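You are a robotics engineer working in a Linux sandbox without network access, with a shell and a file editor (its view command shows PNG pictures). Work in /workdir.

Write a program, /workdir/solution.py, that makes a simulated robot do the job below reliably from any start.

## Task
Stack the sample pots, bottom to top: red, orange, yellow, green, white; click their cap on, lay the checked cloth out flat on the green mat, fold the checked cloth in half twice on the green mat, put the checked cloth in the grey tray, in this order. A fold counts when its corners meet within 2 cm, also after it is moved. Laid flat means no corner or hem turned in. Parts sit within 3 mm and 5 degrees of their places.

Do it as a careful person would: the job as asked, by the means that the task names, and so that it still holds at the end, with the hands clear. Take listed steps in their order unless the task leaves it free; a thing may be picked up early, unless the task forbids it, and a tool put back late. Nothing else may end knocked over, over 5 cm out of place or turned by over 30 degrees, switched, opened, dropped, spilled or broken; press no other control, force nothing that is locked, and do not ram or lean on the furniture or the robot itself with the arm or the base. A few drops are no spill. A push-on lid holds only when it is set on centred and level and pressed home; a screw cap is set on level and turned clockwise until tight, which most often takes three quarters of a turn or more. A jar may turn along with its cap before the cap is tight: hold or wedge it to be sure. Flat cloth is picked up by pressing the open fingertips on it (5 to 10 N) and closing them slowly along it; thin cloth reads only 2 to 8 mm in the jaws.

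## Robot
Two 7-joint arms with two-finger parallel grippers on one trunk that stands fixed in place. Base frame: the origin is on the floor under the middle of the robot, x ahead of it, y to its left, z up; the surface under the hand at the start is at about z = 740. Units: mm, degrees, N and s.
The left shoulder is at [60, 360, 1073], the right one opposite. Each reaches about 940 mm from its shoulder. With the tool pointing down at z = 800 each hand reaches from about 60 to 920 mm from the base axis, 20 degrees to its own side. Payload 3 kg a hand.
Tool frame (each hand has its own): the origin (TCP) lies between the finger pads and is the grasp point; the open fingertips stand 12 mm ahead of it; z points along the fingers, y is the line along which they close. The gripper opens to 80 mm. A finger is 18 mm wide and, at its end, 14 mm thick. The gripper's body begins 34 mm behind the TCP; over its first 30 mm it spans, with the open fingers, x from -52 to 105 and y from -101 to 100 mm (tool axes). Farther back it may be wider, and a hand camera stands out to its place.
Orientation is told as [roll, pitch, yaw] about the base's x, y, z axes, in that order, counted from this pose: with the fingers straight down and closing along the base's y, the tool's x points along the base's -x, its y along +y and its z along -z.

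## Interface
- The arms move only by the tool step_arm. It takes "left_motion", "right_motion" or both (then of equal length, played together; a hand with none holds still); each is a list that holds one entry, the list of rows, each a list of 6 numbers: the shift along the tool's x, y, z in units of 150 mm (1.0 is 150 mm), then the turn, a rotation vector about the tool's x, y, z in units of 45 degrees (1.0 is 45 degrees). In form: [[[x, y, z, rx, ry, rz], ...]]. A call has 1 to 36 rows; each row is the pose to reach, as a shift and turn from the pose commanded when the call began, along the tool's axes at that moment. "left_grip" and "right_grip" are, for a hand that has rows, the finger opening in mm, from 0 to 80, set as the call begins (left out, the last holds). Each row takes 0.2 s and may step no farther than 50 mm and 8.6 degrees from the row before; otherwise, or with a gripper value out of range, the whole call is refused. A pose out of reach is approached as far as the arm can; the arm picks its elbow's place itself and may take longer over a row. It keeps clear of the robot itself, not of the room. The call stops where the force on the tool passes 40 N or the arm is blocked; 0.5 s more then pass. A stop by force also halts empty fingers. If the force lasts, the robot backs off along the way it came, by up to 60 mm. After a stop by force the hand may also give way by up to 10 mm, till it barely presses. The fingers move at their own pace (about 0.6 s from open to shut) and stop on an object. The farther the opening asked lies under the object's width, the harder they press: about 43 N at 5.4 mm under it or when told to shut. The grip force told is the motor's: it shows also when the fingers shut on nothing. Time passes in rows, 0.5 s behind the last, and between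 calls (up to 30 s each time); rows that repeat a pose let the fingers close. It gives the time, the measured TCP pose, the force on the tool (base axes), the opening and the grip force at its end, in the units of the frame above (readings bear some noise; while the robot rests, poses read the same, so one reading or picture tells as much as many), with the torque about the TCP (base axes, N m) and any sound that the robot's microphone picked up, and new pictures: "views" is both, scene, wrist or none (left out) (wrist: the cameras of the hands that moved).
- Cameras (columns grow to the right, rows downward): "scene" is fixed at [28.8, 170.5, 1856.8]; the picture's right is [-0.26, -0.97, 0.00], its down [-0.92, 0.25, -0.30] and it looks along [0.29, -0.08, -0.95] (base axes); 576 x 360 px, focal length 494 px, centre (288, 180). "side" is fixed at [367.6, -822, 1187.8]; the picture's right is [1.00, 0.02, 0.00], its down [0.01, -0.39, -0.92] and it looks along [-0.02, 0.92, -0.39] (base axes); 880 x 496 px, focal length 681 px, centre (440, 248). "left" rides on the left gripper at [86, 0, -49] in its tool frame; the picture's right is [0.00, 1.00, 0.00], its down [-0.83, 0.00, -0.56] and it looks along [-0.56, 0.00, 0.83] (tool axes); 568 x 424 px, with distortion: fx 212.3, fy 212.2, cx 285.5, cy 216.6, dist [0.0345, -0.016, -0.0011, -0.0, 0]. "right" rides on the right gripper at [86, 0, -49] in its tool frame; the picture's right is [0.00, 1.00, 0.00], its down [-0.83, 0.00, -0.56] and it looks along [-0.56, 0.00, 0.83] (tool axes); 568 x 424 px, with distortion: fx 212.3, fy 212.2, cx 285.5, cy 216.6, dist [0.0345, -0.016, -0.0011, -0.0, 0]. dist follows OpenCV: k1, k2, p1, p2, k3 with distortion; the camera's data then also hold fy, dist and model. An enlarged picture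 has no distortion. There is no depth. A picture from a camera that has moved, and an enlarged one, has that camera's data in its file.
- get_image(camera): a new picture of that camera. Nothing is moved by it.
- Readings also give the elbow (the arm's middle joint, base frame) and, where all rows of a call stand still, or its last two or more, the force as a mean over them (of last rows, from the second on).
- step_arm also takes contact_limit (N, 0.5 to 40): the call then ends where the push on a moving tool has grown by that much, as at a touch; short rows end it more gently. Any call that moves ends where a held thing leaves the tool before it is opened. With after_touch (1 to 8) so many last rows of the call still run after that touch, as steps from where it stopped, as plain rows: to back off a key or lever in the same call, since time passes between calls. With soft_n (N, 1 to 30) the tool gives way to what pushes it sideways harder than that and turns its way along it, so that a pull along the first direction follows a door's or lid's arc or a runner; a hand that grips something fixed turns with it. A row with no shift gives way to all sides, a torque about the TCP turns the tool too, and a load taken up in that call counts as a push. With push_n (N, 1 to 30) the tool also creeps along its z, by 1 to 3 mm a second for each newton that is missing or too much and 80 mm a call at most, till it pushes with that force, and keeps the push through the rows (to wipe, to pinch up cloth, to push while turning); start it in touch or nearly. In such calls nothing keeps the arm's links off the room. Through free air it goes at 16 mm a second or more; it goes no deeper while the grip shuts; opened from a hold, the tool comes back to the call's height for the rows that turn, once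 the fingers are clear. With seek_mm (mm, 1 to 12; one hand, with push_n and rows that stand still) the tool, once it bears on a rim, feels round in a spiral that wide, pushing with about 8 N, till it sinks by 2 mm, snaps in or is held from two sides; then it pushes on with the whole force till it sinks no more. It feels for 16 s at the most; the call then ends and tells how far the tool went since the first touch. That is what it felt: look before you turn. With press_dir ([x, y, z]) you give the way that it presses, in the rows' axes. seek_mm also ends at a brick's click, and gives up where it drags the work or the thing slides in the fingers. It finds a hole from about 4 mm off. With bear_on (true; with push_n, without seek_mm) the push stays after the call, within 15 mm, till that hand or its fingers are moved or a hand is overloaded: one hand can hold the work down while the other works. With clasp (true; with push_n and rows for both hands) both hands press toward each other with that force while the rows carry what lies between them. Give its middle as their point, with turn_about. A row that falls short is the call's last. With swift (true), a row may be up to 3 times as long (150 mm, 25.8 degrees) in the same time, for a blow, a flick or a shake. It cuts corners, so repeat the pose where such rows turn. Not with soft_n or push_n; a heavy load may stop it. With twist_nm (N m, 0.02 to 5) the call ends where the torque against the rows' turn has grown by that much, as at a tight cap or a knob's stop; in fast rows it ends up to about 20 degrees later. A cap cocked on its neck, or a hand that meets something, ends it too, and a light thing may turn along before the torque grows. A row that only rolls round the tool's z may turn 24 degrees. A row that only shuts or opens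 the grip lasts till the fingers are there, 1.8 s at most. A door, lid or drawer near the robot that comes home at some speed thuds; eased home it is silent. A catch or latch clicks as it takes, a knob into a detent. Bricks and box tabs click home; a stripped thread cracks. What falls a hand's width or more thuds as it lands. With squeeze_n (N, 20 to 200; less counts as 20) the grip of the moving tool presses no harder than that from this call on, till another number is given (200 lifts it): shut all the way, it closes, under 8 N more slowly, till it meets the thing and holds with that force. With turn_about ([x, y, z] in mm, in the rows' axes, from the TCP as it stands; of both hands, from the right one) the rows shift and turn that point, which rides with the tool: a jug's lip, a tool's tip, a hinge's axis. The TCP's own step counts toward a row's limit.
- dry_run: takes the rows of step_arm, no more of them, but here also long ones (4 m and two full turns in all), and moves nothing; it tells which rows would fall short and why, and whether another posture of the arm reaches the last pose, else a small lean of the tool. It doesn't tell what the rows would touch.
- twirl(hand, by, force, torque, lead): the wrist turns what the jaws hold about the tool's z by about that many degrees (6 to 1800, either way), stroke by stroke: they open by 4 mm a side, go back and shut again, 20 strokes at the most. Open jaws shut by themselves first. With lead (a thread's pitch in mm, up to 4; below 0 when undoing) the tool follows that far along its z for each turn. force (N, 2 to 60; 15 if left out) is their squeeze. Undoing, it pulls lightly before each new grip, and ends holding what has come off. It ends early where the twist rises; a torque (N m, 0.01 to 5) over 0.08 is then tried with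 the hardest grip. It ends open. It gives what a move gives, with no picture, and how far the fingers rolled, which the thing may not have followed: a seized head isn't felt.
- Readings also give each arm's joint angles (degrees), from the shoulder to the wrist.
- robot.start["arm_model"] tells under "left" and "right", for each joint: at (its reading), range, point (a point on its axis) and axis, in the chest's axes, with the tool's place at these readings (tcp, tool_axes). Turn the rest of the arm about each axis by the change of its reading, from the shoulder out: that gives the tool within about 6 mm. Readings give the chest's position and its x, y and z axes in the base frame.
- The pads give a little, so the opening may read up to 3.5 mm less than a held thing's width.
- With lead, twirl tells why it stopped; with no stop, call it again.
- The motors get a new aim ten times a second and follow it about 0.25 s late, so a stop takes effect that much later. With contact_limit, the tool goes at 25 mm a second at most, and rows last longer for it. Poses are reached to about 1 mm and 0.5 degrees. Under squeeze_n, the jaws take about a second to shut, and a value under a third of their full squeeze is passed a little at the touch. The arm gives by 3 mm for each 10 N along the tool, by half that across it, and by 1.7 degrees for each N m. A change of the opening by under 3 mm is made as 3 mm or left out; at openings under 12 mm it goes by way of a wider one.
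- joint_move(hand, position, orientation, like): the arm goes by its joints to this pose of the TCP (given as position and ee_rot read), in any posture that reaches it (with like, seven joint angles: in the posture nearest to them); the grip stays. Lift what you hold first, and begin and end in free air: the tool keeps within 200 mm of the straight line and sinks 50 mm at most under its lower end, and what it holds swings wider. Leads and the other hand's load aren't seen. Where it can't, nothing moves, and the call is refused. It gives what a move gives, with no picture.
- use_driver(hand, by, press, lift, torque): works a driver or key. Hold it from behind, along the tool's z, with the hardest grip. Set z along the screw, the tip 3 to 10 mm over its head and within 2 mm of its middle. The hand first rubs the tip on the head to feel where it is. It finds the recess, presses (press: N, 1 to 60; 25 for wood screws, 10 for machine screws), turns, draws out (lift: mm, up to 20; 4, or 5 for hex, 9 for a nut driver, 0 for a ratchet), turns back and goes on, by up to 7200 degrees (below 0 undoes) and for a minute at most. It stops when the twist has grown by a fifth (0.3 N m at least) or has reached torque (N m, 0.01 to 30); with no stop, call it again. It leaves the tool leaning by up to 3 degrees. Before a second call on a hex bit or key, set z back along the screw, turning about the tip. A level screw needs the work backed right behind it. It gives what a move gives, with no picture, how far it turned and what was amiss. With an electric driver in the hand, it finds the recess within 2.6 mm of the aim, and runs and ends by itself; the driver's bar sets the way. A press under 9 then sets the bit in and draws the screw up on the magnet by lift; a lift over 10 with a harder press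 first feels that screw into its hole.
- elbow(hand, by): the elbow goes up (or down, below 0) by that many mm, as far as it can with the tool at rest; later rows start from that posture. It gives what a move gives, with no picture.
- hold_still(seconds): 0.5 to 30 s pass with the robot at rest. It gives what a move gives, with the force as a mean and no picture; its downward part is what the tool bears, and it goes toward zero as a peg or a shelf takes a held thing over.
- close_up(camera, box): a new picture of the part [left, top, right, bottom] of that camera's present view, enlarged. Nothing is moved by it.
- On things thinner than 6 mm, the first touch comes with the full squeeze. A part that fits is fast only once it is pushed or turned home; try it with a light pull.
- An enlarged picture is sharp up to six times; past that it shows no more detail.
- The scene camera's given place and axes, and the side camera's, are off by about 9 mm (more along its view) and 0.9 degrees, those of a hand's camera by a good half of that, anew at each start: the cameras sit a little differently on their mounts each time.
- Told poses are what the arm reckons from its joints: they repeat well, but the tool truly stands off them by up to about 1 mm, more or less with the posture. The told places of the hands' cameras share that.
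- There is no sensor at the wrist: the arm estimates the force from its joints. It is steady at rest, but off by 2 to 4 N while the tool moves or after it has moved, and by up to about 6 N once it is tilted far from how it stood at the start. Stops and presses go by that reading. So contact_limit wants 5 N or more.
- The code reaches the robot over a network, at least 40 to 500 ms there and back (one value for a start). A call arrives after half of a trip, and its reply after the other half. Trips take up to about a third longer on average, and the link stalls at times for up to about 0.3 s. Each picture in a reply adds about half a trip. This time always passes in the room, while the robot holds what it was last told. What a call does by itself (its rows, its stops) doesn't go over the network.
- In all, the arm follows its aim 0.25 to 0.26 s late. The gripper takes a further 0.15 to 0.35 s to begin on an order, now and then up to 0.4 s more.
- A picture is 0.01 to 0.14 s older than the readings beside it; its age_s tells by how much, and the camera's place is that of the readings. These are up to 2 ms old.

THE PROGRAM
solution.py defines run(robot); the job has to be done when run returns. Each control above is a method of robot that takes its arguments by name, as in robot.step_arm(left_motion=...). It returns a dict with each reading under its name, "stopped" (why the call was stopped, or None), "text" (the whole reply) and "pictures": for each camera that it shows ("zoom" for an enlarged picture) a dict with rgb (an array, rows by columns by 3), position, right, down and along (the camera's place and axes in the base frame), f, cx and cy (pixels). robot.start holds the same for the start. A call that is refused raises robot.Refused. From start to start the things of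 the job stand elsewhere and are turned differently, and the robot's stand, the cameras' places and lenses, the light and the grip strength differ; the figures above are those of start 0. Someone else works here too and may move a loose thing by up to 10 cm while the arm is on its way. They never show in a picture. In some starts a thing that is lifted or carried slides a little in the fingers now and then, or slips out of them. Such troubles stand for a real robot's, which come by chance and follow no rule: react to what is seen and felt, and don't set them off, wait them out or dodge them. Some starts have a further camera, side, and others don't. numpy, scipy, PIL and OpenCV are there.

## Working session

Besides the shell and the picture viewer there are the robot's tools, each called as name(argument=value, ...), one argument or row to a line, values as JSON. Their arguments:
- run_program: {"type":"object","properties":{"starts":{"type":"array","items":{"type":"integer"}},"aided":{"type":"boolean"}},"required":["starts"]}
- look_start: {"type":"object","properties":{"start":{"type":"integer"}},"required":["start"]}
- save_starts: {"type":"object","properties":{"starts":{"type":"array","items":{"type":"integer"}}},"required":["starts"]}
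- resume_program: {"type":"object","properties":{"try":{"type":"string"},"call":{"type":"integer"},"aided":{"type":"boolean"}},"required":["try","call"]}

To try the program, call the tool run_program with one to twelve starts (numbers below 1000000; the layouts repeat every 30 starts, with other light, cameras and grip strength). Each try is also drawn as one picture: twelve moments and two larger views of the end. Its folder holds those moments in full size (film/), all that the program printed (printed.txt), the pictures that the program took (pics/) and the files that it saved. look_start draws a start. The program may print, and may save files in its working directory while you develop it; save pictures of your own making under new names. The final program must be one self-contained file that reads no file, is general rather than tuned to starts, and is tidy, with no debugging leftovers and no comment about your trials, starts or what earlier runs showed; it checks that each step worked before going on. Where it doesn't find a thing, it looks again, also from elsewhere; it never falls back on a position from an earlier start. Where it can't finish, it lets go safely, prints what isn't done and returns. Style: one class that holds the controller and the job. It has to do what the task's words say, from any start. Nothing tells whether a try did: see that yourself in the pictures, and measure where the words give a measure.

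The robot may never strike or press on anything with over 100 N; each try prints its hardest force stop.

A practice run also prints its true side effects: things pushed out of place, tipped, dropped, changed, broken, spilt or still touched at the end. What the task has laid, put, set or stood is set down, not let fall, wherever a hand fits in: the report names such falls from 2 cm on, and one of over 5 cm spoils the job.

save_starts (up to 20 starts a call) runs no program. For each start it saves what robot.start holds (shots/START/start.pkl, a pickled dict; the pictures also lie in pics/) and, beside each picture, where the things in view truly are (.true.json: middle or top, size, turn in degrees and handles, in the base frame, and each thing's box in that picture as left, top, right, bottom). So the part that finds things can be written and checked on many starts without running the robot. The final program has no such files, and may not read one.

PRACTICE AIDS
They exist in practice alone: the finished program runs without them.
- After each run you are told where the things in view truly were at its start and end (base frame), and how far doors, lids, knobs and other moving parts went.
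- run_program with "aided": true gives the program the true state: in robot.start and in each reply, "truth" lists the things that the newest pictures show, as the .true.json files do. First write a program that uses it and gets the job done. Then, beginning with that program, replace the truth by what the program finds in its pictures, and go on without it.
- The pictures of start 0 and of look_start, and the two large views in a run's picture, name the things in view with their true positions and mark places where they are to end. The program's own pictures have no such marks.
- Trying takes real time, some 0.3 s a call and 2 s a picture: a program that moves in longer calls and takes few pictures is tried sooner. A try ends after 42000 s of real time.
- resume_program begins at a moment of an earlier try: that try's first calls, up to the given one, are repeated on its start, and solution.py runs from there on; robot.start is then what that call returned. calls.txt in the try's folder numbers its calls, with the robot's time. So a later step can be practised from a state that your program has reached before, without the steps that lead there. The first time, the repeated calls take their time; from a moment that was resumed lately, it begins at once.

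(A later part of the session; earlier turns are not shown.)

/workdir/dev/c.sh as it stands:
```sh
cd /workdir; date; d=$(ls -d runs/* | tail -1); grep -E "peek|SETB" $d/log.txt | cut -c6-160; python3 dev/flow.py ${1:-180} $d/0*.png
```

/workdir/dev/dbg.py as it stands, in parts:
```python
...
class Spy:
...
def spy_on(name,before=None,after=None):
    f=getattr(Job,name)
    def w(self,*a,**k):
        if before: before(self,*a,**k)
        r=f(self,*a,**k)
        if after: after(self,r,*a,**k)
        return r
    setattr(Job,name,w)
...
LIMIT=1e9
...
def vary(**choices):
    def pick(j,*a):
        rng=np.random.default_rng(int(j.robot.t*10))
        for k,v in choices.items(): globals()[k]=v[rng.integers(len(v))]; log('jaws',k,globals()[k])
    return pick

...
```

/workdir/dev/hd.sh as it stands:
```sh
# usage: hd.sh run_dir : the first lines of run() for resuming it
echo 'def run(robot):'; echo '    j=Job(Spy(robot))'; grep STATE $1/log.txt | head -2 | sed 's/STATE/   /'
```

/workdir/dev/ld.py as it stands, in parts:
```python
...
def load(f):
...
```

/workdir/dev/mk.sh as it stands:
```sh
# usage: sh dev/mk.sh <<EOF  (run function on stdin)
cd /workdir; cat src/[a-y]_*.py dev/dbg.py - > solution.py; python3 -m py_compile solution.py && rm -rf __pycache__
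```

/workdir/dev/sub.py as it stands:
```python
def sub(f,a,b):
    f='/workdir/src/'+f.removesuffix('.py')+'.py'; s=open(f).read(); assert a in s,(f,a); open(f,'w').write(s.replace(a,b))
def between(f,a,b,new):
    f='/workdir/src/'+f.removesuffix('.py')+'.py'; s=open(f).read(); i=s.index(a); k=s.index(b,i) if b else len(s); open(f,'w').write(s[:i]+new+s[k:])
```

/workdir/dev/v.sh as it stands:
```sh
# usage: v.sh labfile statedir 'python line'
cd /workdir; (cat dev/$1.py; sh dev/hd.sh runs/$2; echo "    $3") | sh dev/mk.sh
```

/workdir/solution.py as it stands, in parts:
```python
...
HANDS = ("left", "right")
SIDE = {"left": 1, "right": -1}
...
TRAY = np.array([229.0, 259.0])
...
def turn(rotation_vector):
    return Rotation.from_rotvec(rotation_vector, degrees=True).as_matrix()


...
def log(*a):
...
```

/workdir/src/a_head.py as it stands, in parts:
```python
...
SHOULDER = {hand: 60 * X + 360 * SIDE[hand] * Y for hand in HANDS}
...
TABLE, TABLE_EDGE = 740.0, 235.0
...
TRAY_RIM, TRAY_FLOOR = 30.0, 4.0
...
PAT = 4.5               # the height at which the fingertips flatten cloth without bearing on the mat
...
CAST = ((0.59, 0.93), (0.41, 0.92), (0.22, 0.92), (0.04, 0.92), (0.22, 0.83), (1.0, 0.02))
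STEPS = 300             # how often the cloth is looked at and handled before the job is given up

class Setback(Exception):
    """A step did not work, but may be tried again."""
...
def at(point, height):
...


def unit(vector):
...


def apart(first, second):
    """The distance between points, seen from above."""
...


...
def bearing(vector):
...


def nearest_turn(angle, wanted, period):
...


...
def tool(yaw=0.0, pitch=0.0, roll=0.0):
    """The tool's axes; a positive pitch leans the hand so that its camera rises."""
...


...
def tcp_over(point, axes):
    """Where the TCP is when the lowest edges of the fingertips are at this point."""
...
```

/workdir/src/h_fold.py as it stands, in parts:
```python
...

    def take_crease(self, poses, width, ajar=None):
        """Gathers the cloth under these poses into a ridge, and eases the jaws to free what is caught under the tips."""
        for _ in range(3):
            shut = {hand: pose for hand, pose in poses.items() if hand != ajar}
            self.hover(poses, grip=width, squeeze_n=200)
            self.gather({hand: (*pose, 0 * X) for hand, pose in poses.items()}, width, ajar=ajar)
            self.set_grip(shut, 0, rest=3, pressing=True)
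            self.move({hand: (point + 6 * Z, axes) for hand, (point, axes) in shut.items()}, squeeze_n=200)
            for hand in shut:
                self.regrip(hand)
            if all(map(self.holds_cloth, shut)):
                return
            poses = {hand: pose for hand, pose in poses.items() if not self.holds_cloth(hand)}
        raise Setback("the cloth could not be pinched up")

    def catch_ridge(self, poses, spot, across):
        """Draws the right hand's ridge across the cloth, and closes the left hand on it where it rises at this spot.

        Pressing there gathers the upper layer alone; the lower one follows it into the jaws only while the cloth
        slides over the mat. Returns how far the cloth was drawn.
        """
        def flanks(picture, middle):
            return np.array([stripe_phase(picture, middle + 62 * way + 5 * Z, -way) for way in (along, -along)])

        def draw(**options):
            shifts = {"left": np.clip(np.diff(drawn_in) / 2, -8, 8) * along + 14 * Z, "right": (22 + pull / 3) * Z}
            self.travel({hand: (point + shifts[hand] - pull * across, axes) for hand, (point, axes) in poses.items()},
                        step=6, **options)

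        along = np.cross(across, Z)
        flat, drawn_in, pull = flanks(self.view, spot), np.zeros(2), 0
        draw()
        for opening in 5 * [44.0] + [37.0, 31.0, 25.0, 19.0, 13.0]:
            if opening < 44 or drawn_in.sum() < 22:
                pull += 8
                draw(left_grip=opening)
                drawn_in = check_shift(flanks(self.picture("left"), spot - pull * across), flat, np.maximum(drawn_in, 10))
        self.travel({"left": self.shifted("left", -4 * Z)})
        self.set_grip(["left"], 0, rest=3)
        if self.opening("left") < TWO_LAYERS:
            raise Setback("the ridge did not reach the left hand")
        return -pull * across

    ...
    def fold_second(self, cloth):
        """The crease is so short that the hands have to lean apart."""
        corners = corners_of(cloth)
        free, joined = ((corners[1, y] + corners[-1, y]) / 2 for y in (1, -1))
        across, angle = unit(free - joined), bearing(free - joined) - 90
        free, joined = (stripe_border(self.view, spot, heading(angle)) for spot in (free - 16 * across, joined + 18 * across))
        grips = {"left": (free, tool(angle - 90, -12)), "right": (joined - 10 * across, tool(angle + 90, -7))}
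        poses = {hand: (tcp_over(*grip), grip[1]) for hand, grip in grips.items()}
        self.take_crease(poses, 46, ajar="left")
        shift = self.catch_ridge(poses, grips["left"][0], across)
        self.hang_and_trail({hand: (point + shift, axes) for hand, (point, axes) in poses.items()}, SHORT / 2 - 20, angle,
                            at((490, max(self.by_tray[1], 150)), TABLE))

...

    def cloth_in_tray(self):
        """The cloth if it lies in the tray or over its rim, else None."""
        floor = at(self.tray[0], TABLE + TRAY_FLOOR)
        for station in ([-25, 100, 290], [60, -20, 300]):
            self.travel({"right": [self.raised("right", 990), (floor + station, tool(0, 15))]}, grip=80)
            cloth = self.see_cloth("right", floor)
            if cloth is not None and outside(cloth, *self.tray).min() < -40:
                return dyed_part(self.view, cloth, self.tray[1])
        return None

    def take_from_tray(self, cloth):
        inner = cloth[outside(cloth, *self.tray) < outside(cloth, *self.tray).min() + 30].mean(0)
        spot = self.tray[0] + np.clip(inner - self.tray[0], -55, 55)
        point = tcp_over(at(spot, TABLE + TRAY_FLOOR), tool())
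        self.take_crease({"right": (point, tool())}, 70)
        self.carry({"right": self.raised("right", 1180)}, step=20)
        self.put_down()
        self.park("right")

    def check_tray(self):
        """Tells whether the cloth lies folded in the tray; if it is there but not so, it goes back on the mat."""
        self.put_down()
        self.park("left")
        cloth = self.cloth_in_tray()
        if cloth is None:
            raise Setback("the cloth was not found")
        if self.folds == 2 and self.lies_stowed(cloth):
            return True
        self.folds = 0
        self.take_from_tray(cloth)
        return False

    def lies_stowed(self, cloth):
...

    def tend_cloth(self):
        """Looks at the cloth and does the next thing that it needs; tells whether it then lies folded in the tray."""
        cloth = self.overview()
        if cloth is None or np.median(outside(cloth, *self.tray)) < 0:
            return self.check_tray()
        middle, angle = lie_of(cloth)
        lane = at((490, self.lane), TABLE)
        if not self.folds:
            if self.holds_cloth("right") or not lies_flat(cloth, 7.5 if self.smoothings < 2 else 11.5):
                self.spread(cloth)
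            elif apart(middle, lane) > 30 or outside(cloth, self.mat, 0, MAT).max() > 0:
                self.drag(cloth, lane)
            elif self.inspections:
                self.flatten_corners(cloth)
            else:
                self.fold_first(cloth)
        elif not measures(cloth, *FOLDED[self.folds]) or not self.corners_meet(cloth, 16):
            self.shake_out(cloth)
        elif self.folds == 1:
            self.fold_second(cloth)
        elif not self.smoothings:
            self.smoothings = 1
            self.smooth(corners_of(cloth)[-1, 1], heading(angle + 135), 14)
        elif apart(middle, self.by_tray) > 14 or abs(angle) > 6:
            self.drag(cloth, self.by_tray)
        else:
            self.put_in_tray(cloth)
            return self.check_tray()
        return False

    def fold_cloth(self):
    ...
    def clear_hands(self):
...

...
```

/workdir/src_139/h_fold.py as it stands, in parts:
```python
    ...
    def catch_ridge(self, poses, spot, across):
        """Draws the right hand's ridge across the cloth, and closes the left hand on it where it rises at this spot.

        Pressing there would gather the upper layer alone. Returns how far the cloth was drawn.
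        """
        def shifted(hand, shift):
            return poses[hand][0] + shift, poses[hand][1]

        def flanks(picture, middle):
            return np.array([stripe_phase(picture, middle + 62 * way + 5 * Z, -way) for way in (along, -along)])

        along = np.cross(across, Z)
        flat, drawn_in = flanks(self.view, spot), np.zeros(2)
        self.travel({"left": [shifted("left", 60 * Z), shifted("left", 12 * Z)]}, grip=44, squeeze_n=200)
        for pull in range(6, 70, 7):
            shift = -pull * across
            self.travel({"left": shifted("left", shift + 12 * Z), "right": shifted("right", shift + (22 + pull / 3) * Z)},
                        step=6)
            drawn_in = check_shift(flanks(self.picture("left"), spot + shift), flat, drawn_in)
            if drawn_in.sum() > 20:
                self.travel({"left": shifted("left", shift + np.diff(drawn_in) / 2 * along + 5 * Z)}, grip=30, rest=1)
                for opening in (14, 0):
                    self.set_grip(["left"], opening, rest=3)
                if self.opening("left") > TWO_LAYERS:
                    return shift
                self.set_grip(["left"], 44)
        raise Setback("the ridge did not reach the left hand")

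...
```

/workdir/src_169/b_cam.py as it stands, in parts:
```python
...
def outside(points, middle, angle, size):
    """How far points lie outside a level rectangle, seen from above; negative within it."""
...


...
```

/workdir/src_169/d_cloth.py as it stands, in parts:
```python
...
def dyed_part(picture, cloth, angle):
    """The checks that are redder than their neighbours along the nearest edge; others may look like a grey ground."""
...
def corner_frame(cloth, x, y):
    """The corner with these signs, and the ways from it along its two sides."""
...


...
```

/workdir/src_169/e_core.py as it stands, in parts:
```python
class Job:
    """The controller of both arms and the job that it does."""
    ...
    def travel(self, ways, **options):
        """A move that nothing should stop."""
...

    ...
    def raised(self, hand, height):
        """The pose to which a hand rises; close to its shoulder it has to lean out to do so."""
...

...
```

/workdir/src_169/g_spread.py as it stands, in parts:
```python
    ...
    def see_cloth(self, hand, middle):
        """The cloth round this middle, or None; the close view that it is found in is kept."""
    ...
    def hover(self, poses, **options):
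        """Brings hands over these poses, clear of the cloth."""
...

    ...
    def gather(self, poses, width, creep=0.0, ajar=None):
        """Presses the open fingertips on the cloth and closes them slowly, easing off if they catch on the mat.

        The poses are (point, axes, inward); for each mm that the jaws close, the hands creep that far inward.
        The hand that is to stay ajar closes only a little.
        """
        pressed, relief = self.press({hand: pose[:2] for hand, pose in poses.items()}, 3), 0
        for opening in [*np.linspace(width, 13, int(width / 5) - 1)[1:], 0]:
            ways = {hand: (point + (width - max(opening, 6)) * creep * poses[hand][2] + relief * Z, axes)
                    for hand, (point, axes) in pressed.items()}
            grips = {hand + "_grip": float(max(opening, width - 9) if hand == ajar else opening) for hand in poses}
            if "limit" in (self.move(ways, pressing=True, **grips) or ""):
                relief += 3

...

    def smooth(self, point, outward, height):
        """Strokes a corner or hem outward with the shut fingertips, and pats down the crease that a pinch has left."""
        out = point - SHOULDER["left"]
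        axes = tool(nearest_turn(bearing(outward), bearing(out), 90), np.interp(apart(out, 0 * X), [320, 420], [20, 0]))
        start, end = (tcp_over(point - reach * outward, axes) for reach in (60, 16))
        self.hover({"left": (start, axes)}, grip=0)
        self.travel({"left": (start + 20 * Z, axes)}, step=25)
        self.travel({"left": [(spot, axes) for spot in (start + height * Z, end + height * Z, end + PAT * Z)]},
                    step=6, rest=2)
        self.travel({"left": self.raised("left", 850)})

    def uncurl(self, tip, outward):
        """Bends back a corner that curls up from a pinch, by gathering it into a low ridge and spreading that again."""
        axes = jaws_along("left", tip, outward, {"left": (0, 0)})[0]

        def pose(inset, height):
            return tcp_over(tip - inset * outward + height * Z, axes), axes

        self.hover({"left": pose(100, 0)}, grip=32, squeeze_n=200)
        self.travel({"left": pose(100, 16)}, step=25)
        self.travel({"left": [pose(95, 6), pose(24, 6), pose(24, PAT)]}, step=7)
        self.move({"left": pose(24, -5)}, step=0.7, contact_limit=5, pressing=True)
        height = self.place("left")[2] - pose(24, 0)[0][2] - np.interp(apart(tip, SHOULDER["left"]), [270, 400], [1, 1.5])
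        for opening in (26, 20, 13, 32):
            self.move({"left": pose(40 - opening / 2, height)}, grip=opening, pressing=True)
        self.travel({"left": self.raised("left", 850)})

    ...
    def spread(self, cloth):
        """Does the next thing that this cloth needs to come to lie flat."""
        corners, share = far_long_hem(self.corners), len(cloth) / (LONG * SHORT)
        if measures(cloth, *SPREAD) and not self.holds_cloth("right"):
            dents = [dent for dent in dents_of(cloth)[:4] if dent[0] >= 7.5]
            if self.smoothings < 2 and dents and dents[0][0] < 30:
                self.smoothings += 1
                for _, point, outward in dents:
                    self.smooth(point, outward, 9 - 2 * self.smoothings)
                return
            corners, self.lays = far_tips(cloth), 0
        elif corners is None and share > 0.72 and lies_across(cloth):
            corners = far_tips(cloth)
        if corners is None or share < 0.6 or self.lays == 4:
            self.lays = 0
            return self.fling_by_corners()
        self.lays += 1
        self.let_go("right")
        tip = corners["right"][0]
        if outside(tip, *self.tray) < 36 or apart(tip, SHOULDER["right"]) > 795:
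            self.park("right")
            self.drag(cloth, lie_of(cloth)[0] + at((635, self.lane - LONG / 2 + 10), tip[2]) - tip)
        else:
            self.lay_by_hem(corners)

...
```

```bash
cd /workdir; sh dev/c.sh 190; cat src/f_pots.py src/c_pots.py
```

```text
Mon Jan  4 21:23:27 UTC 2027
start [510.4 -35.4 740. ][510. -41. 755.] [[-6, -9, 1], [0, -1, -8], [3, 10, 19]] m 20.6 2.1
down [[-7, -9, -1], [0, 0, -2], [1, 2, 3]] m 9.2 6.3
[(60, 14), (16, 14), (16, 4.5)] [[-7, -10, 0], [0, -1, -6], [1, 7, 15]] m 16.8 2.4
down [[7, -2, 5], [0, 0, -2], [0, 2, 3]] m 9.2 4.5
[(60, 12), (14, 12), (14, 4.5)] [[-7, -10, 0], [0, -1, -5], [1, 7, 15]] m 16.4 2.3
    # The pots

    def survey(self, *offsets):
        """Brings the right hand's camera over one place after the other, given from the mat, and yields them."""
        for offset in offsets:
            middle = self.mat + at(offset, 0)
            self.travel({"right": [self.raised("right", 990), (middle + [60, -20, 300], tool(0, 28))]}, grip=80)
            self.untwist("right")
            yield middle

    def locate_tray(self):
        for middle in self.survey((100, -420), (30, -380), (130, -330)):
            self.tray = find_tray(self.picture("right"), middle)
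            if self.tray:
                return
        raise GiveUp("the grey tray was not found")

    def locate_parts(self, names):
        """The tops of the parts that are still loose, or None if not all of them are found."""
        parts = []
        for middle in self.survey((-80, -400), (100, -440), (-100, -200), (-160, -470), (240, -470)):
            for top, looks in find_parts(self.picture("right", [130, 20, 440, 250]), middle, (200, 260)):
                known = [other for other, _ in parts] + self.stack[:1]
                if all(np.linalg.norm((top - other)[:2]) > 45 for other in known):
                    parts.append((top + TRAY_FLOOR * Z * (outside(top, *self.tray) < 0), looks))
            tops = name_parts(parts, names)
            if len(tops) == len(names):
                return tops
        return None

    def room_round(self, points, tops):
        """How far these points are from the tray's rim and from the pots with these tops."""
        return min([np.abs(outside(points, *self.tray) + 3).min() - 3]
                   + [np.linalg.norm((points - top)[..., :2], axis=-1).min() - POT_RADIUS for top in tops])

    def sight(self, name, top, axes, grip=None):
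        """Measures a top from close by, always from the same place beside it so that errors cancel.

        Returns its place on the expected level, and how much higher it seems to be.
        """
        self.travel({"right": (top - 50 * axes[:, 0] + 70 * Z, axes)}, grip=grip)
        picture = self.picture("right", [175, 60, 395, 225])
        rims = find_rims(picture, top, (12, 12))
        if not rims or np.linalg.norm(rims[0] - top) > 12:
            raise Setback(f"the {name} part is not where it was")
        return (rims[0] + fit_rim(picture, name, rims[0], (3, 3, 0)), fit_rim(picture, name, rims[0], (4, 4, 8))[2])

    def holds_part(self):
        return abs(self.opening("right") - 2 * POT_RADIUS + 1) < 3

    def take_part(self, name, top, axes):
        """Grips a part by its rim and lifts it clear of the others; returns where the TCP is from its top."""
        self.travel({"right": [(top + 45 * Z, axes), (top + 18 * Z, axes)]}, step=25, grip=64, squeeze_n=50)
        self.travel({"right": (top + (1.0 if name == "cap" else -8.0) * Z, axes)}, step=4, contact_limit=8)
        hold = self.place("right") - top
        self.set_grip(["right"], 0, rest=3)
        if not self.holds_part():
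            raise Setback(f"the {name} part is not in the jaws")
        self.travel({"right": self.shifted("right", 52 * Z)}, step=15)
        return hold - (hold @ axes[:, 1]) * axes[:, 1]

    def lower_part(self, seat, axes):
        """Lowers the held part until it bears; returns how far above its seat the TCP then is."""
        self.travel({"right": [(at(seat, self.aim["right"][0][2]), axes), (seat + 18 * Z, axes)]}, step=20)
        aim = at(self.aim["right"][0] + seat - self.place("right"), seat[2])
        stopped = self.move({"right": [(aim + 12 * Z, axes), (aim - 8 * Z, axes)]}, step=1.5, contact_limit=6)
        if not stopped or not self.holds_part():
            raise Setback("the part did not come to bear")
        return self.place("right")[2] - seat[2]

    def release_part(self):
        for _ in range(3):
            if not self.set_grip(["right"], 66, rest=2):
                break
        self.move({"right": self.shifted("right", 50 * Z)}, step=20, grip=66)

    def carry_part(self, point, axes):
        """Carries the held part level and low, and changes its height only beside the stack."""
        here = self.aim["right"][0]
        beside = max(here, point, key=lambda end: end[0]) - 110 * X
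        self.travel({"right": [(at(beside, here[2]), axes), (at(beside, point[2]), axes), (point, axes)]}, step=30)

    def set_in_tray(self, axes):
        floor = at(self.tray[0], TABLE + TRAY_FLOOR)
        self.travel({"right": (floor + 80 * Z, axes)}, step=30)
        self.move({"right": (floor + 10 * Z, axes)}, step=2, contact_limit=6)
        self.release_part()

    def set_aside(self):
        """Sets a part that is still held down in the tray, and frees the hand."""
        with suppress(Setback):
            if self.holds_part():
                self.travel({"right": self.shifted("right", 30 * Z)}, step=15)
                self.travel({"right": self.shifted("right", at(self.tray[0] - self.place("right"), 0) / 2)}, step=30)
                return self.set_in_tray(self.aim["right"][1])
        self.release_part()

    def bring_out(self, name, top, axes):
        """Moves a part into the tray that stands so close to the shoulder that only a leaning hand can take it."""
        self.take_posture("right", ELBOW_IN)
        self.take_part(name, top, pointed(axes, axes[:, 0], np.copysign(18, axes[:, 0] @ (SHOULDER["right"] - top))))
        self.set_in_tray(self.aim["right"][1])

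    def stand_up_pot(self):
        """Stands up a pot that has fallen on its side in the tray: once it is tipped past its balance, it rights itself."""
        top = self.tray[0]
        for _ in range(2):
            self.travel({"right": (at(top + 53 * X, TABLE + 260), tool(0, 28))}, grip=66, squeeze_n=50)
            found = find_toppled(self.picture("right", [170, 85, 400, 265]), self.tray)
            if not found:
                raise Setback("not all loose pots were found")
            top, foot = found
        yaw = nearest_turn(foot, -20, 180)
        if heading(yaw) @ heading(foot) > 0:
            before, after = -18, 42
        elif (top - self.tray[0])[0] < 30:
            before, after = 30, -25
        else:
            before = after = -18  # beside the stack there is only room to bring it to the tray's middle
        grip, axes = top + 6 * heading(foot) + 2 * Z, tool(yaw, before)
        if self.stack and outside(self.stack[0], grip - 40 * heading(yaw), yaw, np.array([160, 200])) < POT_RADIUS:
            raise GiveUp("a pot lies too close to the stack")
        off_wall = np.clip((self.tray[0] - grip) @ axes[:, 1], -30, 30) * axes[:, 1]
        self.travel({"right": [(grip + 220 * Z, axes), (grip + 50 * Z, axes)]})
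        self.travel({"right": [(grip + shift, axes) for shift in (16 * Z, 16 * Z + off_wall, off_wall)]},
                    step=4, contact_limit=10)
        self.set_grip(["right"], 0, rest=3)
        self.travel({"right": self.shifted("right", 30 * Z)}, step=15)
        self.travel({"right": (at(self.tray[0], self.aim["right"][0][2]), axes)}, step=20)
        self.set_in_tray(tool(yaw, after))

    def click_cap(self, top, axes):
        """Presses on the cap with the shut fingertips, here and there, until it is heard to snap in."""
        presses = [(26, top), (35, top)] + [(35, top + 10 * heading(angle)) for angle in (180, 0, 90, 270)]
        while "snap" not in self.heard and "click" not in self.heard:
            if not presses:
                return False
            force, spot = presses.pop(0)
            self.set_grip(["right"], 0)
            self.travel({"right": (tcp_over(spot + 6 * Z, axes), axes)}, step=15)
            self.move({"right": self.shifted("right", -35 * Z)}, step=1.2, contact_limit=force)
            self.move({"right": self.shifted("right", 15 * Z)}, step=8)
        return True

    def add_part(self, names):
        """Puts the first of the loose parts on the stack, which is built behind the tray, out of the cloth's way."""
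        name, stack_axes = names[0], tool(-50)
        height = CAP_HEIGHT if name == "cap" else POT_HEIGHT
        others = self.locate_parts(names)
        if others is None:
            return self.stand_up_pot()
        home = others.pop(name)
        fingers = np.array([(x, y, 0) for x in (-9, 9) for y in (-50, -33, 33, 50)])
        home_axes = max((tool(yaw) for yaw in sorted(range(-75, 91, 15), key=abs)),
                        key=lambda axes: min(10, self.room_round(home + fingers @ axes.T, others.values())))
        if apart(home, SHOULDER["right"]) < 300:
            return self.bring_out(name, home, home_axes)
        home = self.sight(name, home, home_axes)[0]
        if self.stack:
            goal = self.stack[-1] + (height - NESTING) * Z
        else:
            sites = [self.mat + [x, y, POT_HEIGHT] for y in (-510, -400) for x in (255, 280)]
            goal = max(sites, key=lambda site: min(55, self.room_round(site, others.values())))
        hold = self.take_part(name, home, home_axes)
        self.carry_part(goal + 45 * Z, stack_axes)
        if self.stack:
            self.stack.append(self.sight("topmost", self.stack.pop(), stack_axes)[0])
            goal = at(self.stack[-1] + np.clip(self.stack[0] - self.stack[-1], -0.3, 0.3), goal[2])
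        self.heard = ""
        if self.lower_part(goal + hold, stack_axes) > (4.5 if name == "cap" else 2.5) and self.stack:
            raise Setback(f"the {name} part did not sink into its seat")
        self.release_part()
        slack = 2.5 if name != "cap" else 6 * self.click_cap(goal, stack_axes)
        top, rise = self.sight(name, goal, stack_axes, grip=66)
        if self.stack and (np.linalg.norm(top - goal) >= slack or abs(rise) > slack + 1.5):
            self.take_part(name, top, stack_axes)
            raise Setback(f"the {name} part does not sit right")
        self.stack.append(top)

    def stack_pots(self):
        self.locate_tray()
        for _ in range(3 * len(PARTS)):
            try:
                self.add_part(list(PARTS)[len(self.stack):])
            except Setback:
                self.set_aside()
            if len(self.stack) == len(PARTS):
                return
        raise GiveUp(f"the {list(PARTS)[len(self.stack)]} part could not be stacked")

# Pots and cap

def looks_of(picture, top):
    """How red and how blue the rim round a top is, and 1 if its middle is black, else 0."""
    round_it = np.array([heading(angle) for angle in range(0, 360, 6)])
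    middle, rim, beside = np.log(colours_at(picture, top + np.array([12, 24.3, 34])[:, None, None] * round_it)[0] + 6.0)
    red, _, blue = np.median(rim - rim[:, [1]], axis=0)
    return np.array([red, blue, np.median(middle.max(1)) < np.percentile(beside[:, 1], 70) - 0.15])


def find_rims(picture, middle, reach):
    """The round tops of a pot's size on the level of the middle, the clearest first."""
    grid = level_grid(middle, np.add(reach, POT_RADIUS + 4))
    rgb, seen = colours_at(picture, grid)
    offset = np.arange(-30, 31)[None, :] + 1j * np.arange(-30, 31)[:, None]
    ring = np.exp(2j * np.angle(offset) - (np.abs(offset) - POT_RADIUS) ** 2)
    match = match_edges(edge_field(rgb, 0.8, 0.03) * seen, ring)
    peaks = (match > 0.62) & (match == ndimage.maximum_filter(match, 61))
    return list(grid[peaks][np.argsort(-match[peaks])])


def find_parts(picture, middle, reach):
    """The top and the looks of each pot, and of the cap, that stands on the level of the middle."""
    for height in (POT_HEIGHT, CAP_HEIGHT):
        for top in find_rims(picture, middle + height * Z, reach):
            looks = looks_of(picture, top)
            if looks[2] == (height == CAP_HEIGHT):
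                yield top, looks


def name_parts(parts, names):
    """Gives these names to the parts whose looks suit them best when all are taken together."""
    if not parts:
        return {}
    misfit = np.array([[np.linalg.norm(looks - PARTS[name]) for _, looks in parts] for name in names])
    return {names[row]: parts[col][0] for row, col in zip(*optimize.linear_sum_assignment(np.minimum(misfit, 0.5) ** 2))
            if misfit[row, col] < 0.5}


def find_toppled(picture, tray):
    """The top of a pot that lies on its side in the tray, told by its bright rim, and the bearing of its foot."""
    grid = level_grid(at(tray[0], TABLE + TRAY_FLOOR + 1.7 * POT_RADIUS), TRAY / 2 + 30)
    light = np.log(colours_at(picture, grid)[0] + 6.0)
    bright = np.clip((light - np.median(light, axis=(0, 1))).max(-1), 0, 0.7) * (outside(grid, *tray) < -3)
    best, clearest = None, 0.2
    for angle in range(0, 360, 4):
        def mean_in(x, y, *size):
            within = outside(level_grid(0 * Z, (42, 42)) @ turn(angle * Z), x * X + y * Y, 0, np.array(size)) < 0
            return correlate(bright, within / within.sum())

        ground = np.max([mean_in(-5, 0, 6, 46), mean_in(4, 33, 7, 10), mean_in(4, -33, 7, 10)], axis=0)
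        match = mean_in(4, 0, 7, 48) - ground + 0.3 * (mean_in(22, 0, 20, 36) - ground)
        if match.max() > clearest:
            best, clearest = (at(grid[peak(match)], TABLE + TRAY_FLOOR + POT_RADIUS), angle), match.max()
    return best


def fit_rim(picture, name, top, reach):
    """The shift of a top, within this reach, at which the visible edges of its rim fit the picture best."""
    out = np.array([heading(angle) for angle in range(0, 360, 8)])
    facing = (out @ (picture["position"] - top) > POT_RADIUS)[:, None]
    if name == "cap":
        points = POT_RADIUS * out - np.where(facing, 11, 3) * Z
    else:
        points = np.r_[POT_RADIUS * out - 8 * facing * Z, 22.5 * out - 6 * ~facing * Z]
    points = top + np.stack([points, points + 0.01 * np.cross(Z, points)])
    field = edge_field(picture["rgb"], 1.2, 0.02)
    scale = picture["f"] / np.linalg.norm(picture["position"] - top)
    best, spans = np.zeros(3), np.array(reach, float)
    for _ in range(6):
        smooth = ndimage.gaussian_filter(field, max(1.0, scale * spans[0] / 8))
        steps = np.meshgrid(*(np.linspace(-span, span, 7) if span else [0] for span in spans))
        tries = best + np.stack(steps, -1).reshape(-1, 3)
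        pixels = project(picture, points[:, None] + tries[:, None])[0]
        found = ndimage.map_coordinates(smooth, [pixels[0, ..., 1], pixels[0, ..., 0]], order=1)
        clearness = -(found * np.exp(-2j * np.angle((pixels[1] - pixels[0]) @ [1, 1j]))).real.mean(1)
        best, spans = tries[clearness.argmax()], spans / 2
    return best
```

```bash
cd /workdir; python3 - <<'EOF'
exec(open('dev/sub.py').read())
between('g_spread','    def smooth(','    def uncurl','''    def smooth(self, hand, point, outward, height):
        """Strokes a corner or hem outward with the shut fingertips, and pats down the crease that a pinch has left."""
        out = point - SHOULDER[hand]
        axes = tool(nearest_turn(bearing(outward), bearing(out), 90), np.interp(apart(out, 0 * X), [320, 420], [20, 0]))
        start, end = (tcp_over(point - reach * outward, axes) for reach in (60, 16))
        self.hover({hand: (start, axes)}, grip=0)
        self.travel({hand: (start + 20 * Z, axes)}, step=25)
        self.travel({hand: [(spot, axes) for spot in (start + height * Z, end + height * Z, end + PAT * Z)]},
                    step=6, rest=2)
        self.travel({hand: self.raised(hand, 850)})

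''')
sub('g_spread','self.smooth(point, outward,','self.smooth("left", point, outward,')
sub('h_fold','self.smooth(corners_of','self.smooth("left", corners_of')
between('h_fold','    def cloth_in_tray(','    def take_from_tray','''    def cloth_in_tray(self):
        """The cloth, which lies in the tray or over its rim."""
        floor = at(self.tray[0], TABLE + TRAY_FLOOR)
        for station in ([-25, 100, 290], [60, -20, 300]):
            self.travel({"right": [self.raised("right", 990), (floor + station, tool(0, 15))]}, grip=80)
            cloth = self.see_cloth("right", floor)
            if cloth is not None and outside(cloth, *self.tray).min() < -40:
                return dyed_part(self.view, cloth, self.tray[1])
        raise Setback("the cloth was not found")

''')
sub('h_fold','''        if cloth is None:
            raise Setback("the cloth was not found")
        if self.folds == 2 and self.lies_stowed(cloth):
            return True
''','''        corner, sides = corner_frame(cloth, -1, 1)
        if self.folds == 2 and outside(corner, *self.tray) < 5:
            off_wall = max(0, outside(corner, *self.tray) + 14) * sides.sum(0)
            self.smooth("right", corner + off_wall + TRAY_FLOOR * Z, -unit(sides.sum(0)), 14)
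            cloth = self.cloth_in_tray()
            if self.lies_stowed(cloth):
                return True
''')
sub('h_fold','def take_crease(self, poses, width, ajar=None):','def take_crease(self, poses, width, ajar=None, drift=0 * X):')
sub('h_fold','''            shut = {hand: pose for hand, pose in poses.items() if hand != ajar}
            self.hover(poses, grip=width, squeeze_n=200)
            self.gather({hand: (*pose, 0 * X) for hand, pose in poses.items()}, width, ajar=ajar)
''','''            self.hover(poses, grip=width, squeeze_n=200)
            self.gather({hand: (*pose, drift) for hand, pose in poses.items()}, width, 1, ajar)
            poses = {hand: (at(self.aim[hand][0], point[2]), axes) for hand, (point, axes) in poses.items()}
            shut = {hand: pose for hand, pose in poses.items() if hand != ajar}
''')
sub('h_fold','ajar="left")','ajar="left", drift=-CREEP * across)')
sub('h_fold','(22 + pull / 3) * Z}','(22 + (pull - start) / 3) * Z}')
sub('h_fold','''        flat, drawn_in, pull = flanks(self.view, spot), np.zeros(2), 0
''','''        flat, drawn_in = flanks(self.view, spot), np.zeros(2)
        start = pull = (poses["right"][0] - self.aim["right"][0]) @ across
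''')
sub('g_spread','width - 9)','width - AJAR)')
sub('a_head','STEPS = 300','CREEP, AJAR = 1.0, 9\nSTEPS = 300')
EOF
cat > dev/r_var.py <<'EOF'
spy_on('fold_second',vary(CREEP=[0,1.0,1.0,1.0],AJAR=[9,14]))
def run(robot):
    global LIMIT; LIMIT=1750
    j=Job(Spy(robot)); j.run()
    with suppress(GiveUp):
        while j.robot.t<LIMIT-400:
            j.folds=0; j.fold_cloth(); j.clear_hands()
EOF
sh dev/v.sh lab_3 169_start271 'j.folds=2; log("peek",j.check_tray()); look(j,"end"); j.clear_hands()'
```

```text
(no output)
```

resume_program(
  try="169_start271",
  call=403,
  aided=true,
)

```text
start 271: the program ran to its end; ended at 720 s after 18 calls; force stops 0; side effects: none; picture: runs/172_start271/film.png
truly, at the start (base frame, mm): red sample pot middle [408.0, -1.0, 760.0], turned -73.0 degrees; orange sample pot middle [286.0, -239.0, 760.0], turned -174.0 degrees; yellow sample pot middle [363.0, -256.0, 760.0], turned 92.0 degrees; green sample pot middle [403.0, -148.0, 760.0], turned -98.0 degrees; white sample pot middle [304.0, -26.0, 760.0], turned -91.0 degrees; black pot cap middle [321.0, -100.0, 748.0], turned -170.0 degrees; checked cloth middle [503.0, 198.0, 765.0], its own corners [[478.0, 144.0, 742.0], [548.0, 99.0, 743.0], [448.0, 193.0, 741.0], [447.0, 354.0, 741.0]], 17% lying open; green mat top [498.0, 295.0, 740.0], turned -90.0 degrees; grey tray top [573.0, -145.0, 744.0], turned -90.0 degrees; grey tray middle [573.0, -145.0, 755.0], turned -90.0 degrees
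truly, at the end (base frame, mm): red sample pot middle [751.0, -213.0, 760.0], turned -129.0 degrees; orange sample pot middle [752.0, -213.0, 794.0], turned 137.0 degrees; yellow sample pot middle [752.0, -213.0, 828.0], turned 42.0 degrees; green sample pot middle [751.0, -213.0, 862.0], turned -147.0 degrees; white sample pot middle [751.0, -213.0, 896.0], turned -112.0 degrees; black pot cap middle [751.0, -213.0, 919.0], turned 140.0 degrees; checked cloth middle [584.0, -149.0, 748.0], its own corners [[509.0, -41.0, 752.0], [512.0, -40.0, 746.0], [519.0, -40.0, 745.0], [519.0, -45.0, 758.0]], 26% lying open; green mat top [498.0, 295.0, 740.0], turned -90.0 degrees; grey tray top [573.0, -145.0, 744.0], turned -90.0 degrees; grey tray middle [573.0, -145.0, 755.0], turned -90.0 degrees; yellow t-shirt middle [392.0, 744.0, 770.0], its own corners (two of the hem, then the upper outer ends) [[314.0, 765.0, 742.0], [380.0, 716.0, 744.0], [379.0, 659.0, 741.0], [337.0, 834.0, 741.0]], the middle of its top edge [490.0, 720.0, 749.0], 17% lying open
```

```bash
cd /workdir; cut -c1-170 runs/172*/log.txt
```

```text
#1 695.2 let_go<put_down l[ 493.8  546.3 1049.3] [ 0.   0.  -0.2] F0.4 o40.4 g0 j3=-31 r[ 546.8  -47.7 1033.8] [-0.1 14.8 -0.1] F1.7 o39.8 g0 j3=46 
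#2 696.0 let_go<put_down l[ 493.9  546.3 1049.3] [ 0.   0.  -0.2] F0.4 o40.4 g0 j3=-31 r[ 546.8  -47.7 1033.8] [-0.1 14.8 -0.1] F1.7 o39.8 g0 j3=46 
#3 696.9 park<check_tray l[ 494.8  546.5 1050.2] [0.  0.  0.3] F0.4 o40.4 g0 j3=-31 
#4 698.5 cloth_in_tray<check_tray r[ 547.7  -47.6 1034. ] [ 0.4 15.3  0.5] F2.5 o79.8 g0 j3=46 
cloth 0.355 [267 271 202 195] 0.961 [21, 14, 14] [[510, -41, 755], [513, -40, 748], [519, -40, 745], [520, -48, 764]] 0.26 top767 d[6, 7, 13, 15, 19, 20]
intray 0.109 [213 212 188 175] 0.407 [21, 19, 14] [[510, -41, 755], [513, -40, 748], [519, -40, 745], [520, -48, 764]] 0.26 top767 d[6, 7, 13, 15, 19, 20]
DO smooth
#7 704.9 hover<smooth r[546.2 -81.9 849.4] [ 0.5 -0.3 38.4] F1.2 o0.0 g0 j3=41 
#8 706.0 smooth<check_tray r[546.2 -80.8 775.9] [ 0.5 -0.3 38.2] F3.3 o0.0 g0 j3=32 
#9 709.4 smooth<check_tray r[520.6 -49.3 761.4] [-0.3  0.1 37.7] F4.7 o0.0 g0 j3=31 
#10 710.7 smooth<check_tray r[520.2 -48.8 849.4] [-0.2  0.1 37.7] F1.6 o0.0 g0 j3=40 
#11 713.3 cloth_in_tray<check_tray r[ 548.3  -47.  1033.7] [-0.5 15.3 -0.4] F1.2 o79.4 g0 j3=46 
cloth 0.356 [268 270 202 195] 0.963 [18, 15, 14] [[509, -41, 752], [512, -40, 746], [519, -40, 745], [519, -45, 758]] 0.26 top767 d[6, 7, 12, 12, 13, 14]
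intray 0.11 [214 212 189 175] 0.41 [18, 18, 14] [[509, -41, 752], [512, -40, 746], [519, -40, 745], [519, -45, 758]] 0.26 top767 d[6, 7, 12, 12, 13, 14]
DONE 713.3
peek True
peek end [[-7, -10, 0], [0, -1, -5], [1, 7, 13]] m 14.8 1.2
#15 716.5 let_go<put_down l[ 494.7  546.5 1050.1] [0.  0.  0.3] F1.0 o40.4 g0 j3=-31 r[ 548.6  -47.2 1033.4] [-0.5 15.3 -0.2] F1.3 o40.4 g0 j3=46 
#16 717.2 let_go<put_down l[ 494.8  546.5 1050.1] [0.  0.  0.3] F0.9 o40.4 g0 j3=-31 r[ 548.6  -47.2 1033.4] [-0.5 15.3 -0.2] F1.3 o40.4 g0 j3=46 
#17 718.8 clear_hands<run r[ 474.9 -183.8 1050.8] [0.1 0.1 0.1] F0.3 o40.4 g0 j3=42 
#18 719.5 clear_hands<run l[ 494.6  546.4 1050. ] [0.  0.  0.3] F1.4 o40.4 g0 j3=-31 
```

```bash
cd /workdir; sh dev/mk.sh < dev/r_var.py; cat > dev/mock.py <<'EOF'
import os,sys,pickle,glob
src=open('/workdir/solution.py').read(); os.makedirs('/tmp/mock',exist_ok=True); os.chdir('/tmp/mock'); os.system('rm -f /tmp/mock/*'); exec(src)
class R:
    Refused=KeyError
    def __init__(s,pic):
        s.pic=pic; s.start={'time_s':1.,'text':'','stopped':None}
        for h in HANDS: s.start.update({h+'_position':[500,300*SIDE[h],1000],h+'_ee_rot':[0,0,0],h+'_force':[0,0,0],h+'_opening':80,h+'_gripper_force':30,h+'_joint angles':[0]*7})
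        s.s=dict(s.start)
    def step_arm(s,**k):
        for h in HANDS:
            if h+'_motion' in k:
                r=np.array(k[h+'_motion'][0][-1]); ro,pi,ya=s.s[h+'_ee_rot']; A=tool(ya,pi,ro)
                s.s[h+'_position']=list(np.array(s.s[h+'_position'])+A@r[:3]*150); B=A@turn(r[3:]*45)@np.diag([-1.,1,-1])
                s.s[h+'_ee_rot']=list(Rotation.from_matrix(B).as_euler('xyz',degrees=True))
            if h+'_grip' in k: assert h+'_motion' in k; s.s[h+'_opening']=max(4,round(k[h+'_grip'],1))
        return dict(s.s)
    def get_image(s,camera): return {'pictures':{camera:s.pic}}
    def close_up(s,camera,box): return {'pictures':{'zoom':s.pic}}
def job(run,n):
    num=lambda f:int(f.split('/')[-1].split('_')[0])
    f=max((f for f in glob.glob(f'/workdir/runs/{run}/*see_cloth.pkl') if num(f)<=n+2),key=num); pic,_,mat,_=pickle.load(open(f,'rb'))
    j=Job(Spy(R(pic))); j.mat=mat; j.tray=(mat+[75,-440,30],0,TRAY); return j,j.see_cloth('left',mat)
exec(sys.argv[1]); os.system('cut -c1-170 log.txt')
EOF
python3 dev/mock.py "j,c=job('169_start271',277); j.fold_first(c); open('log.txt','w'); j,c=job('169_start271',314); j.fold_second(c)"
```

```text
cloth 0.519 [210 210 359 359] 0.996 [5, 4, 2] 
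jaws CREEP 1.0
jaws AJAR 14
DO fold_second
#3 1.0 hover<take_crease l[457.6 344.7 850. ] [  0.  -12.  -67.1] F0 o46.0 g30 j3=0 r[523.8 185.4 850. ] [  0.   -7.  112.9] F0 o46.0 g30 j3=0 
#4 1.0 press<gather l[457.6 344.7 767.6] [  0.  -12.  -67.1] F0 o46.0 g30 j3=0 r[523.8 185.4 767. ] [  0.   -7.  112.9] F0 o46.0 g30 j3=0 
#5 1.0 press<gather l[457.6 344.7 746.6] [  0.  -12.  -67.1] F0 o46.0 g30 j3=0 
#6 1.0 press<gather r[523.8 185.4 746. ] [  0.   -7.  112.9] F0 o46.0 g30 j3=0 
#7 1.0 press<gather l[457.6 344.7 743.8] [  0.  -12.  -67.1] F0 o46.0 g30 j3=0 r[523.8 185.4 742.2] [  0.   -7.  112.9] F0 o46.0 g30 j3=0 
#8 1.0 gather<take_crease l[459.4 340.3 743.8] [  0.  -12.  -67.1] F0 o41.3 g30 j3=0 r[525.6 181.  742.2] [  0.   -7.  112.9] F0 o41.3 g30 j3=0 
#9 1.0 gather<take_crease l[461.3 336.  743.8] [  0.  -12.  -67.1] F0 o36.6 g30 j3=0 r[527.4 176.7 742.2] [  0.   -7.  112.9] F0 o36.6 g30 j3=0 
#10 1.0 gather<take_crease l[463.1 331.6 743.8] [  0.  -12.  -67.1] F0 o32.0 g30 j3=0 r[529.3 172.4 742.2] [  0.   -7.  112.9] F0 o31.9 g30 j3=0 
#11 1.0 gather<take_crease l[464.9 327.3 743.8] [  0.  -12.  -67.1] F0 o32.0 g30 j3=0 r[531.1 168.  742.2] [  0.   -7.  112.9] F0 o27.1 g30 j3=0 
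#12 1.0 gather<take_crease l[466.8 323.  743.8] [  0.  -12.  -67.1] F0 o32.0 g30 j3=0 r[532.9 163.7 742.2] [  0.   -7.  112.9] F0 o22.4 g30 j3=0 
#13 1.0 gather<take_crease l[468.6 318.6 743.8] [  0.  -12.  -67.1] F0 o32.0 g30 j3=0 r[534.8 159.3 742.2] [  0.   -7.  112.9] F0 o17.7 g30 j3=0 
#14 1.0 gather<take_crease l[470.4 314.3 743.8] [  0.  -12.  -67.1] F0 o32.0 g30 j3=0 r[536.6 155.  742.2] [  0.   -7.  112.9] F0 o13.0 g30 j3=0 
#15 1.0 gather<take_crease l[473.2 307.8 743.8] [  0.  -12.  -67.1] F0 o32.0 g30 j3=0 r[539.3 148.5 742.2] [  0.   -7.  112.9] F0 o4 g30 j3=0 
#16 1.0 take_crease<fold_second r[539.3 148.5 742.2] [  0.   -7.  112.9] F0 o4 g30 j3=0 
#17 1.0 take_crease<fold_second r[539.3 148.5 759. ] [  0.   -7.  112.9] F0 o4 g30 j3=0 
#18 1.0 regrip<take_crease r[539.3 148.5 759. ] [  0.   -7.  112.9] F0 o8.0 g30 j3=0 
#19 1.0 regrip<take_crease r[539.3 148.5 759. ] [  0.   -7.  112.9] F0 o4 g30 j3=0 
#21 1.0 draw<catch_ridge l[473.2 307.8 767.6] [  0.  -12.  -67.1] F0 o32.0 g30 j3=0 r[539.3 148.5 775. ] [  0.   -7.  112.9] F0 o4 g30 j3=0 
#22 1.0 draw<catch_ridge l[476.3 300.4 767.6] [  0.  -12.  -67.1] F0 o44.0 g30 j3=0 r[542.4 141.2 777.7] [  0.   -7.  112.9] F0 o4 g30 j3=0 
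drawn [-0.   0.5]
#24 1.0 draw<catch_ridge l[479.6 293.2 767.6] [  0.  -12.  -67.1] F0 o44.0 g30 j3=0 r[545.5 133.8 780.3] [  0.   -7.  112.9] F0 o4 g30 j3=0 
drawn [-0.2  0.4]
#26 1.0 draw<catch_ridge l[482.7 285.8 767.6] [  0.  -12.  -67.1] F0 o44.0 g30 j3=0 r[548.7 126.4 783. ] [  0.   -7.  112.9] F0 o4 g30 j3=0 
drawn [-0.1  0.3]
#28 1.0 draw<catch_ridge l[485.8 278.4 767.6] [  0.  -12.  -67.1] F0 o44.0 g30 j3=0 r[551.8 119.  785.7] [  0.   -7.  112.9] F0 o4 g30 j3=0 
drawn [-0.1  0.1]
#30 1.0 draw<catch_ridge l[488.8 271.  767.6] [  0.  -12.  -67.1] F0 o44.0 g30 j3=0 r[554.9 111.7 788.3] [  0.   -7.  112.9] F0 o4 g30 j3=0 
drawn [-0.2  0.2]
#32 1.0 draw<catch_ridge l[492.  263.7 767.6] [  0.  -12.  -67.1] F0 o37.0 g30 j3=0 r[558.  104.3 791. ] [  0.   -7.  112.9] F0 o4 g30 j3=0 
drawn [-0.2  0.3]
#34 1.0 draw<catch_ridge l[495.1 256.3 767.6] [  0.  -12.  -67.1] F0 o31.0 g30 j3=0 r[561.1  96.9 793.7] [  0.   -7.  112.9] F0 o4 g30 j3=0 
drawn [-0.2  0.4]
#36 1.0 draw<catch_ridge l[498.3 249.  767.6] [  0.  -12.  -67.1] F0 o25.0 g30 j3=0 r[564.2  89.6 796.3] [  0.   -7.  112.9] F0 o4 g30 j3=0 
drawn [-0.1  0.2]
#38 1.0 draw<catch_ridge l[501.3 241.5 767.6] [  0.  -12.  -67.1] F0 o19.0 g30 j3=0 r[567.3  82.2 799. ] [  0.   -7.  112.9] F0 o4 g30 j3=0 
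drawn [-0.1 -0.3]
#40 1.0 draw<catch_ridge l[504.2 234.1 767.6] [  0.  -12.  -67.1] F0 o13.0 g30 j3=0 r[570.4  74.8 801.7] [  0.   -7.  112.9] F0 o4 g30 j3=0 
drawn [-0.1 -0. ]
#42 1.0 catch_ridge<fold_second l[504.2 234.1 763.6] [  0.  -12.  -67.1] F0 o13.0 g30 j3=0 
#43 1.0 catch_ridge<fold_second l[504.2 234.1 763.6] [  0.  -12.  -67.1] F0 o4 g30 j3=0 
jaws 4 4
#45 1.0 carry<hang_and_trail l[504.3 234.1 939.6] [  0.  -12.  -67.1] F0 o4 g30 j3=0 r[570.4  74.8 939. ] [  0.   -7.  112.9] F0 o4 g30 j3=0 
#46 1.0 carry<hang_and_trail l[210.5 236.2 854.6] [-45.6  -8.5 -81.5] F0 o4 g30 j3=0 r[209.5  63.8 854. ] [45.2 -4.9 85. ] F0 o4 g30 j3=0 
#47 1.0 carry<hang_and_trail l[490.5 236.2 773.6] [-27.5 -10.7 -84.5] F0 o4 g30 j3=0 r[489.5  63.8 773. ] [27.2 -6.2 86.8] F0 o4 g30 j3=0 
#48 1.0 hang_and_trail<fold_second l[490.5 236.2 773.6] [-27.5 -10.7 -84.5] F0 o22.0 g30 j3=0 r[489.5  63.8 773. ] [27.2 -6.2 86.8] F0 o22.0 g30 j3=0 
#49 1.0 hang_and_trail<fold_second l[515.5 236.2 798.6] [-27.5 -10.7 -84.5] F0 o22.0 g30 j3=0 r[514.5  63.8 798. ] [27.2 -6.2 86.8] F0 o22.0 g30 j3=0 
#50 1.0 let_go<hang_and_trail l[515.5 236.2 798.6] [-27.5 -10.7 -84.5] F0 o40.0 g30 j3=0 r[514.5  63.8 798. ] [27.2 -6.2 86.8] F0 o40.0 g30 j3=0 
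#51 1.0 let_go<hang_and_trail l[515.5 236.2 880. ] [-27.5 -10.7 -84.5] F0 o40.0 g30 j3=0 r[514.5  63.8 880. ] [27.2 -6.2 86.8] F0 o40.0 g30 j3=0 
#52 1.0 park<hang_and_trail r[ 475.  -183.9 1050. ] [-0.  0.  0.] F0 o40.0 g30 j3=0 
```

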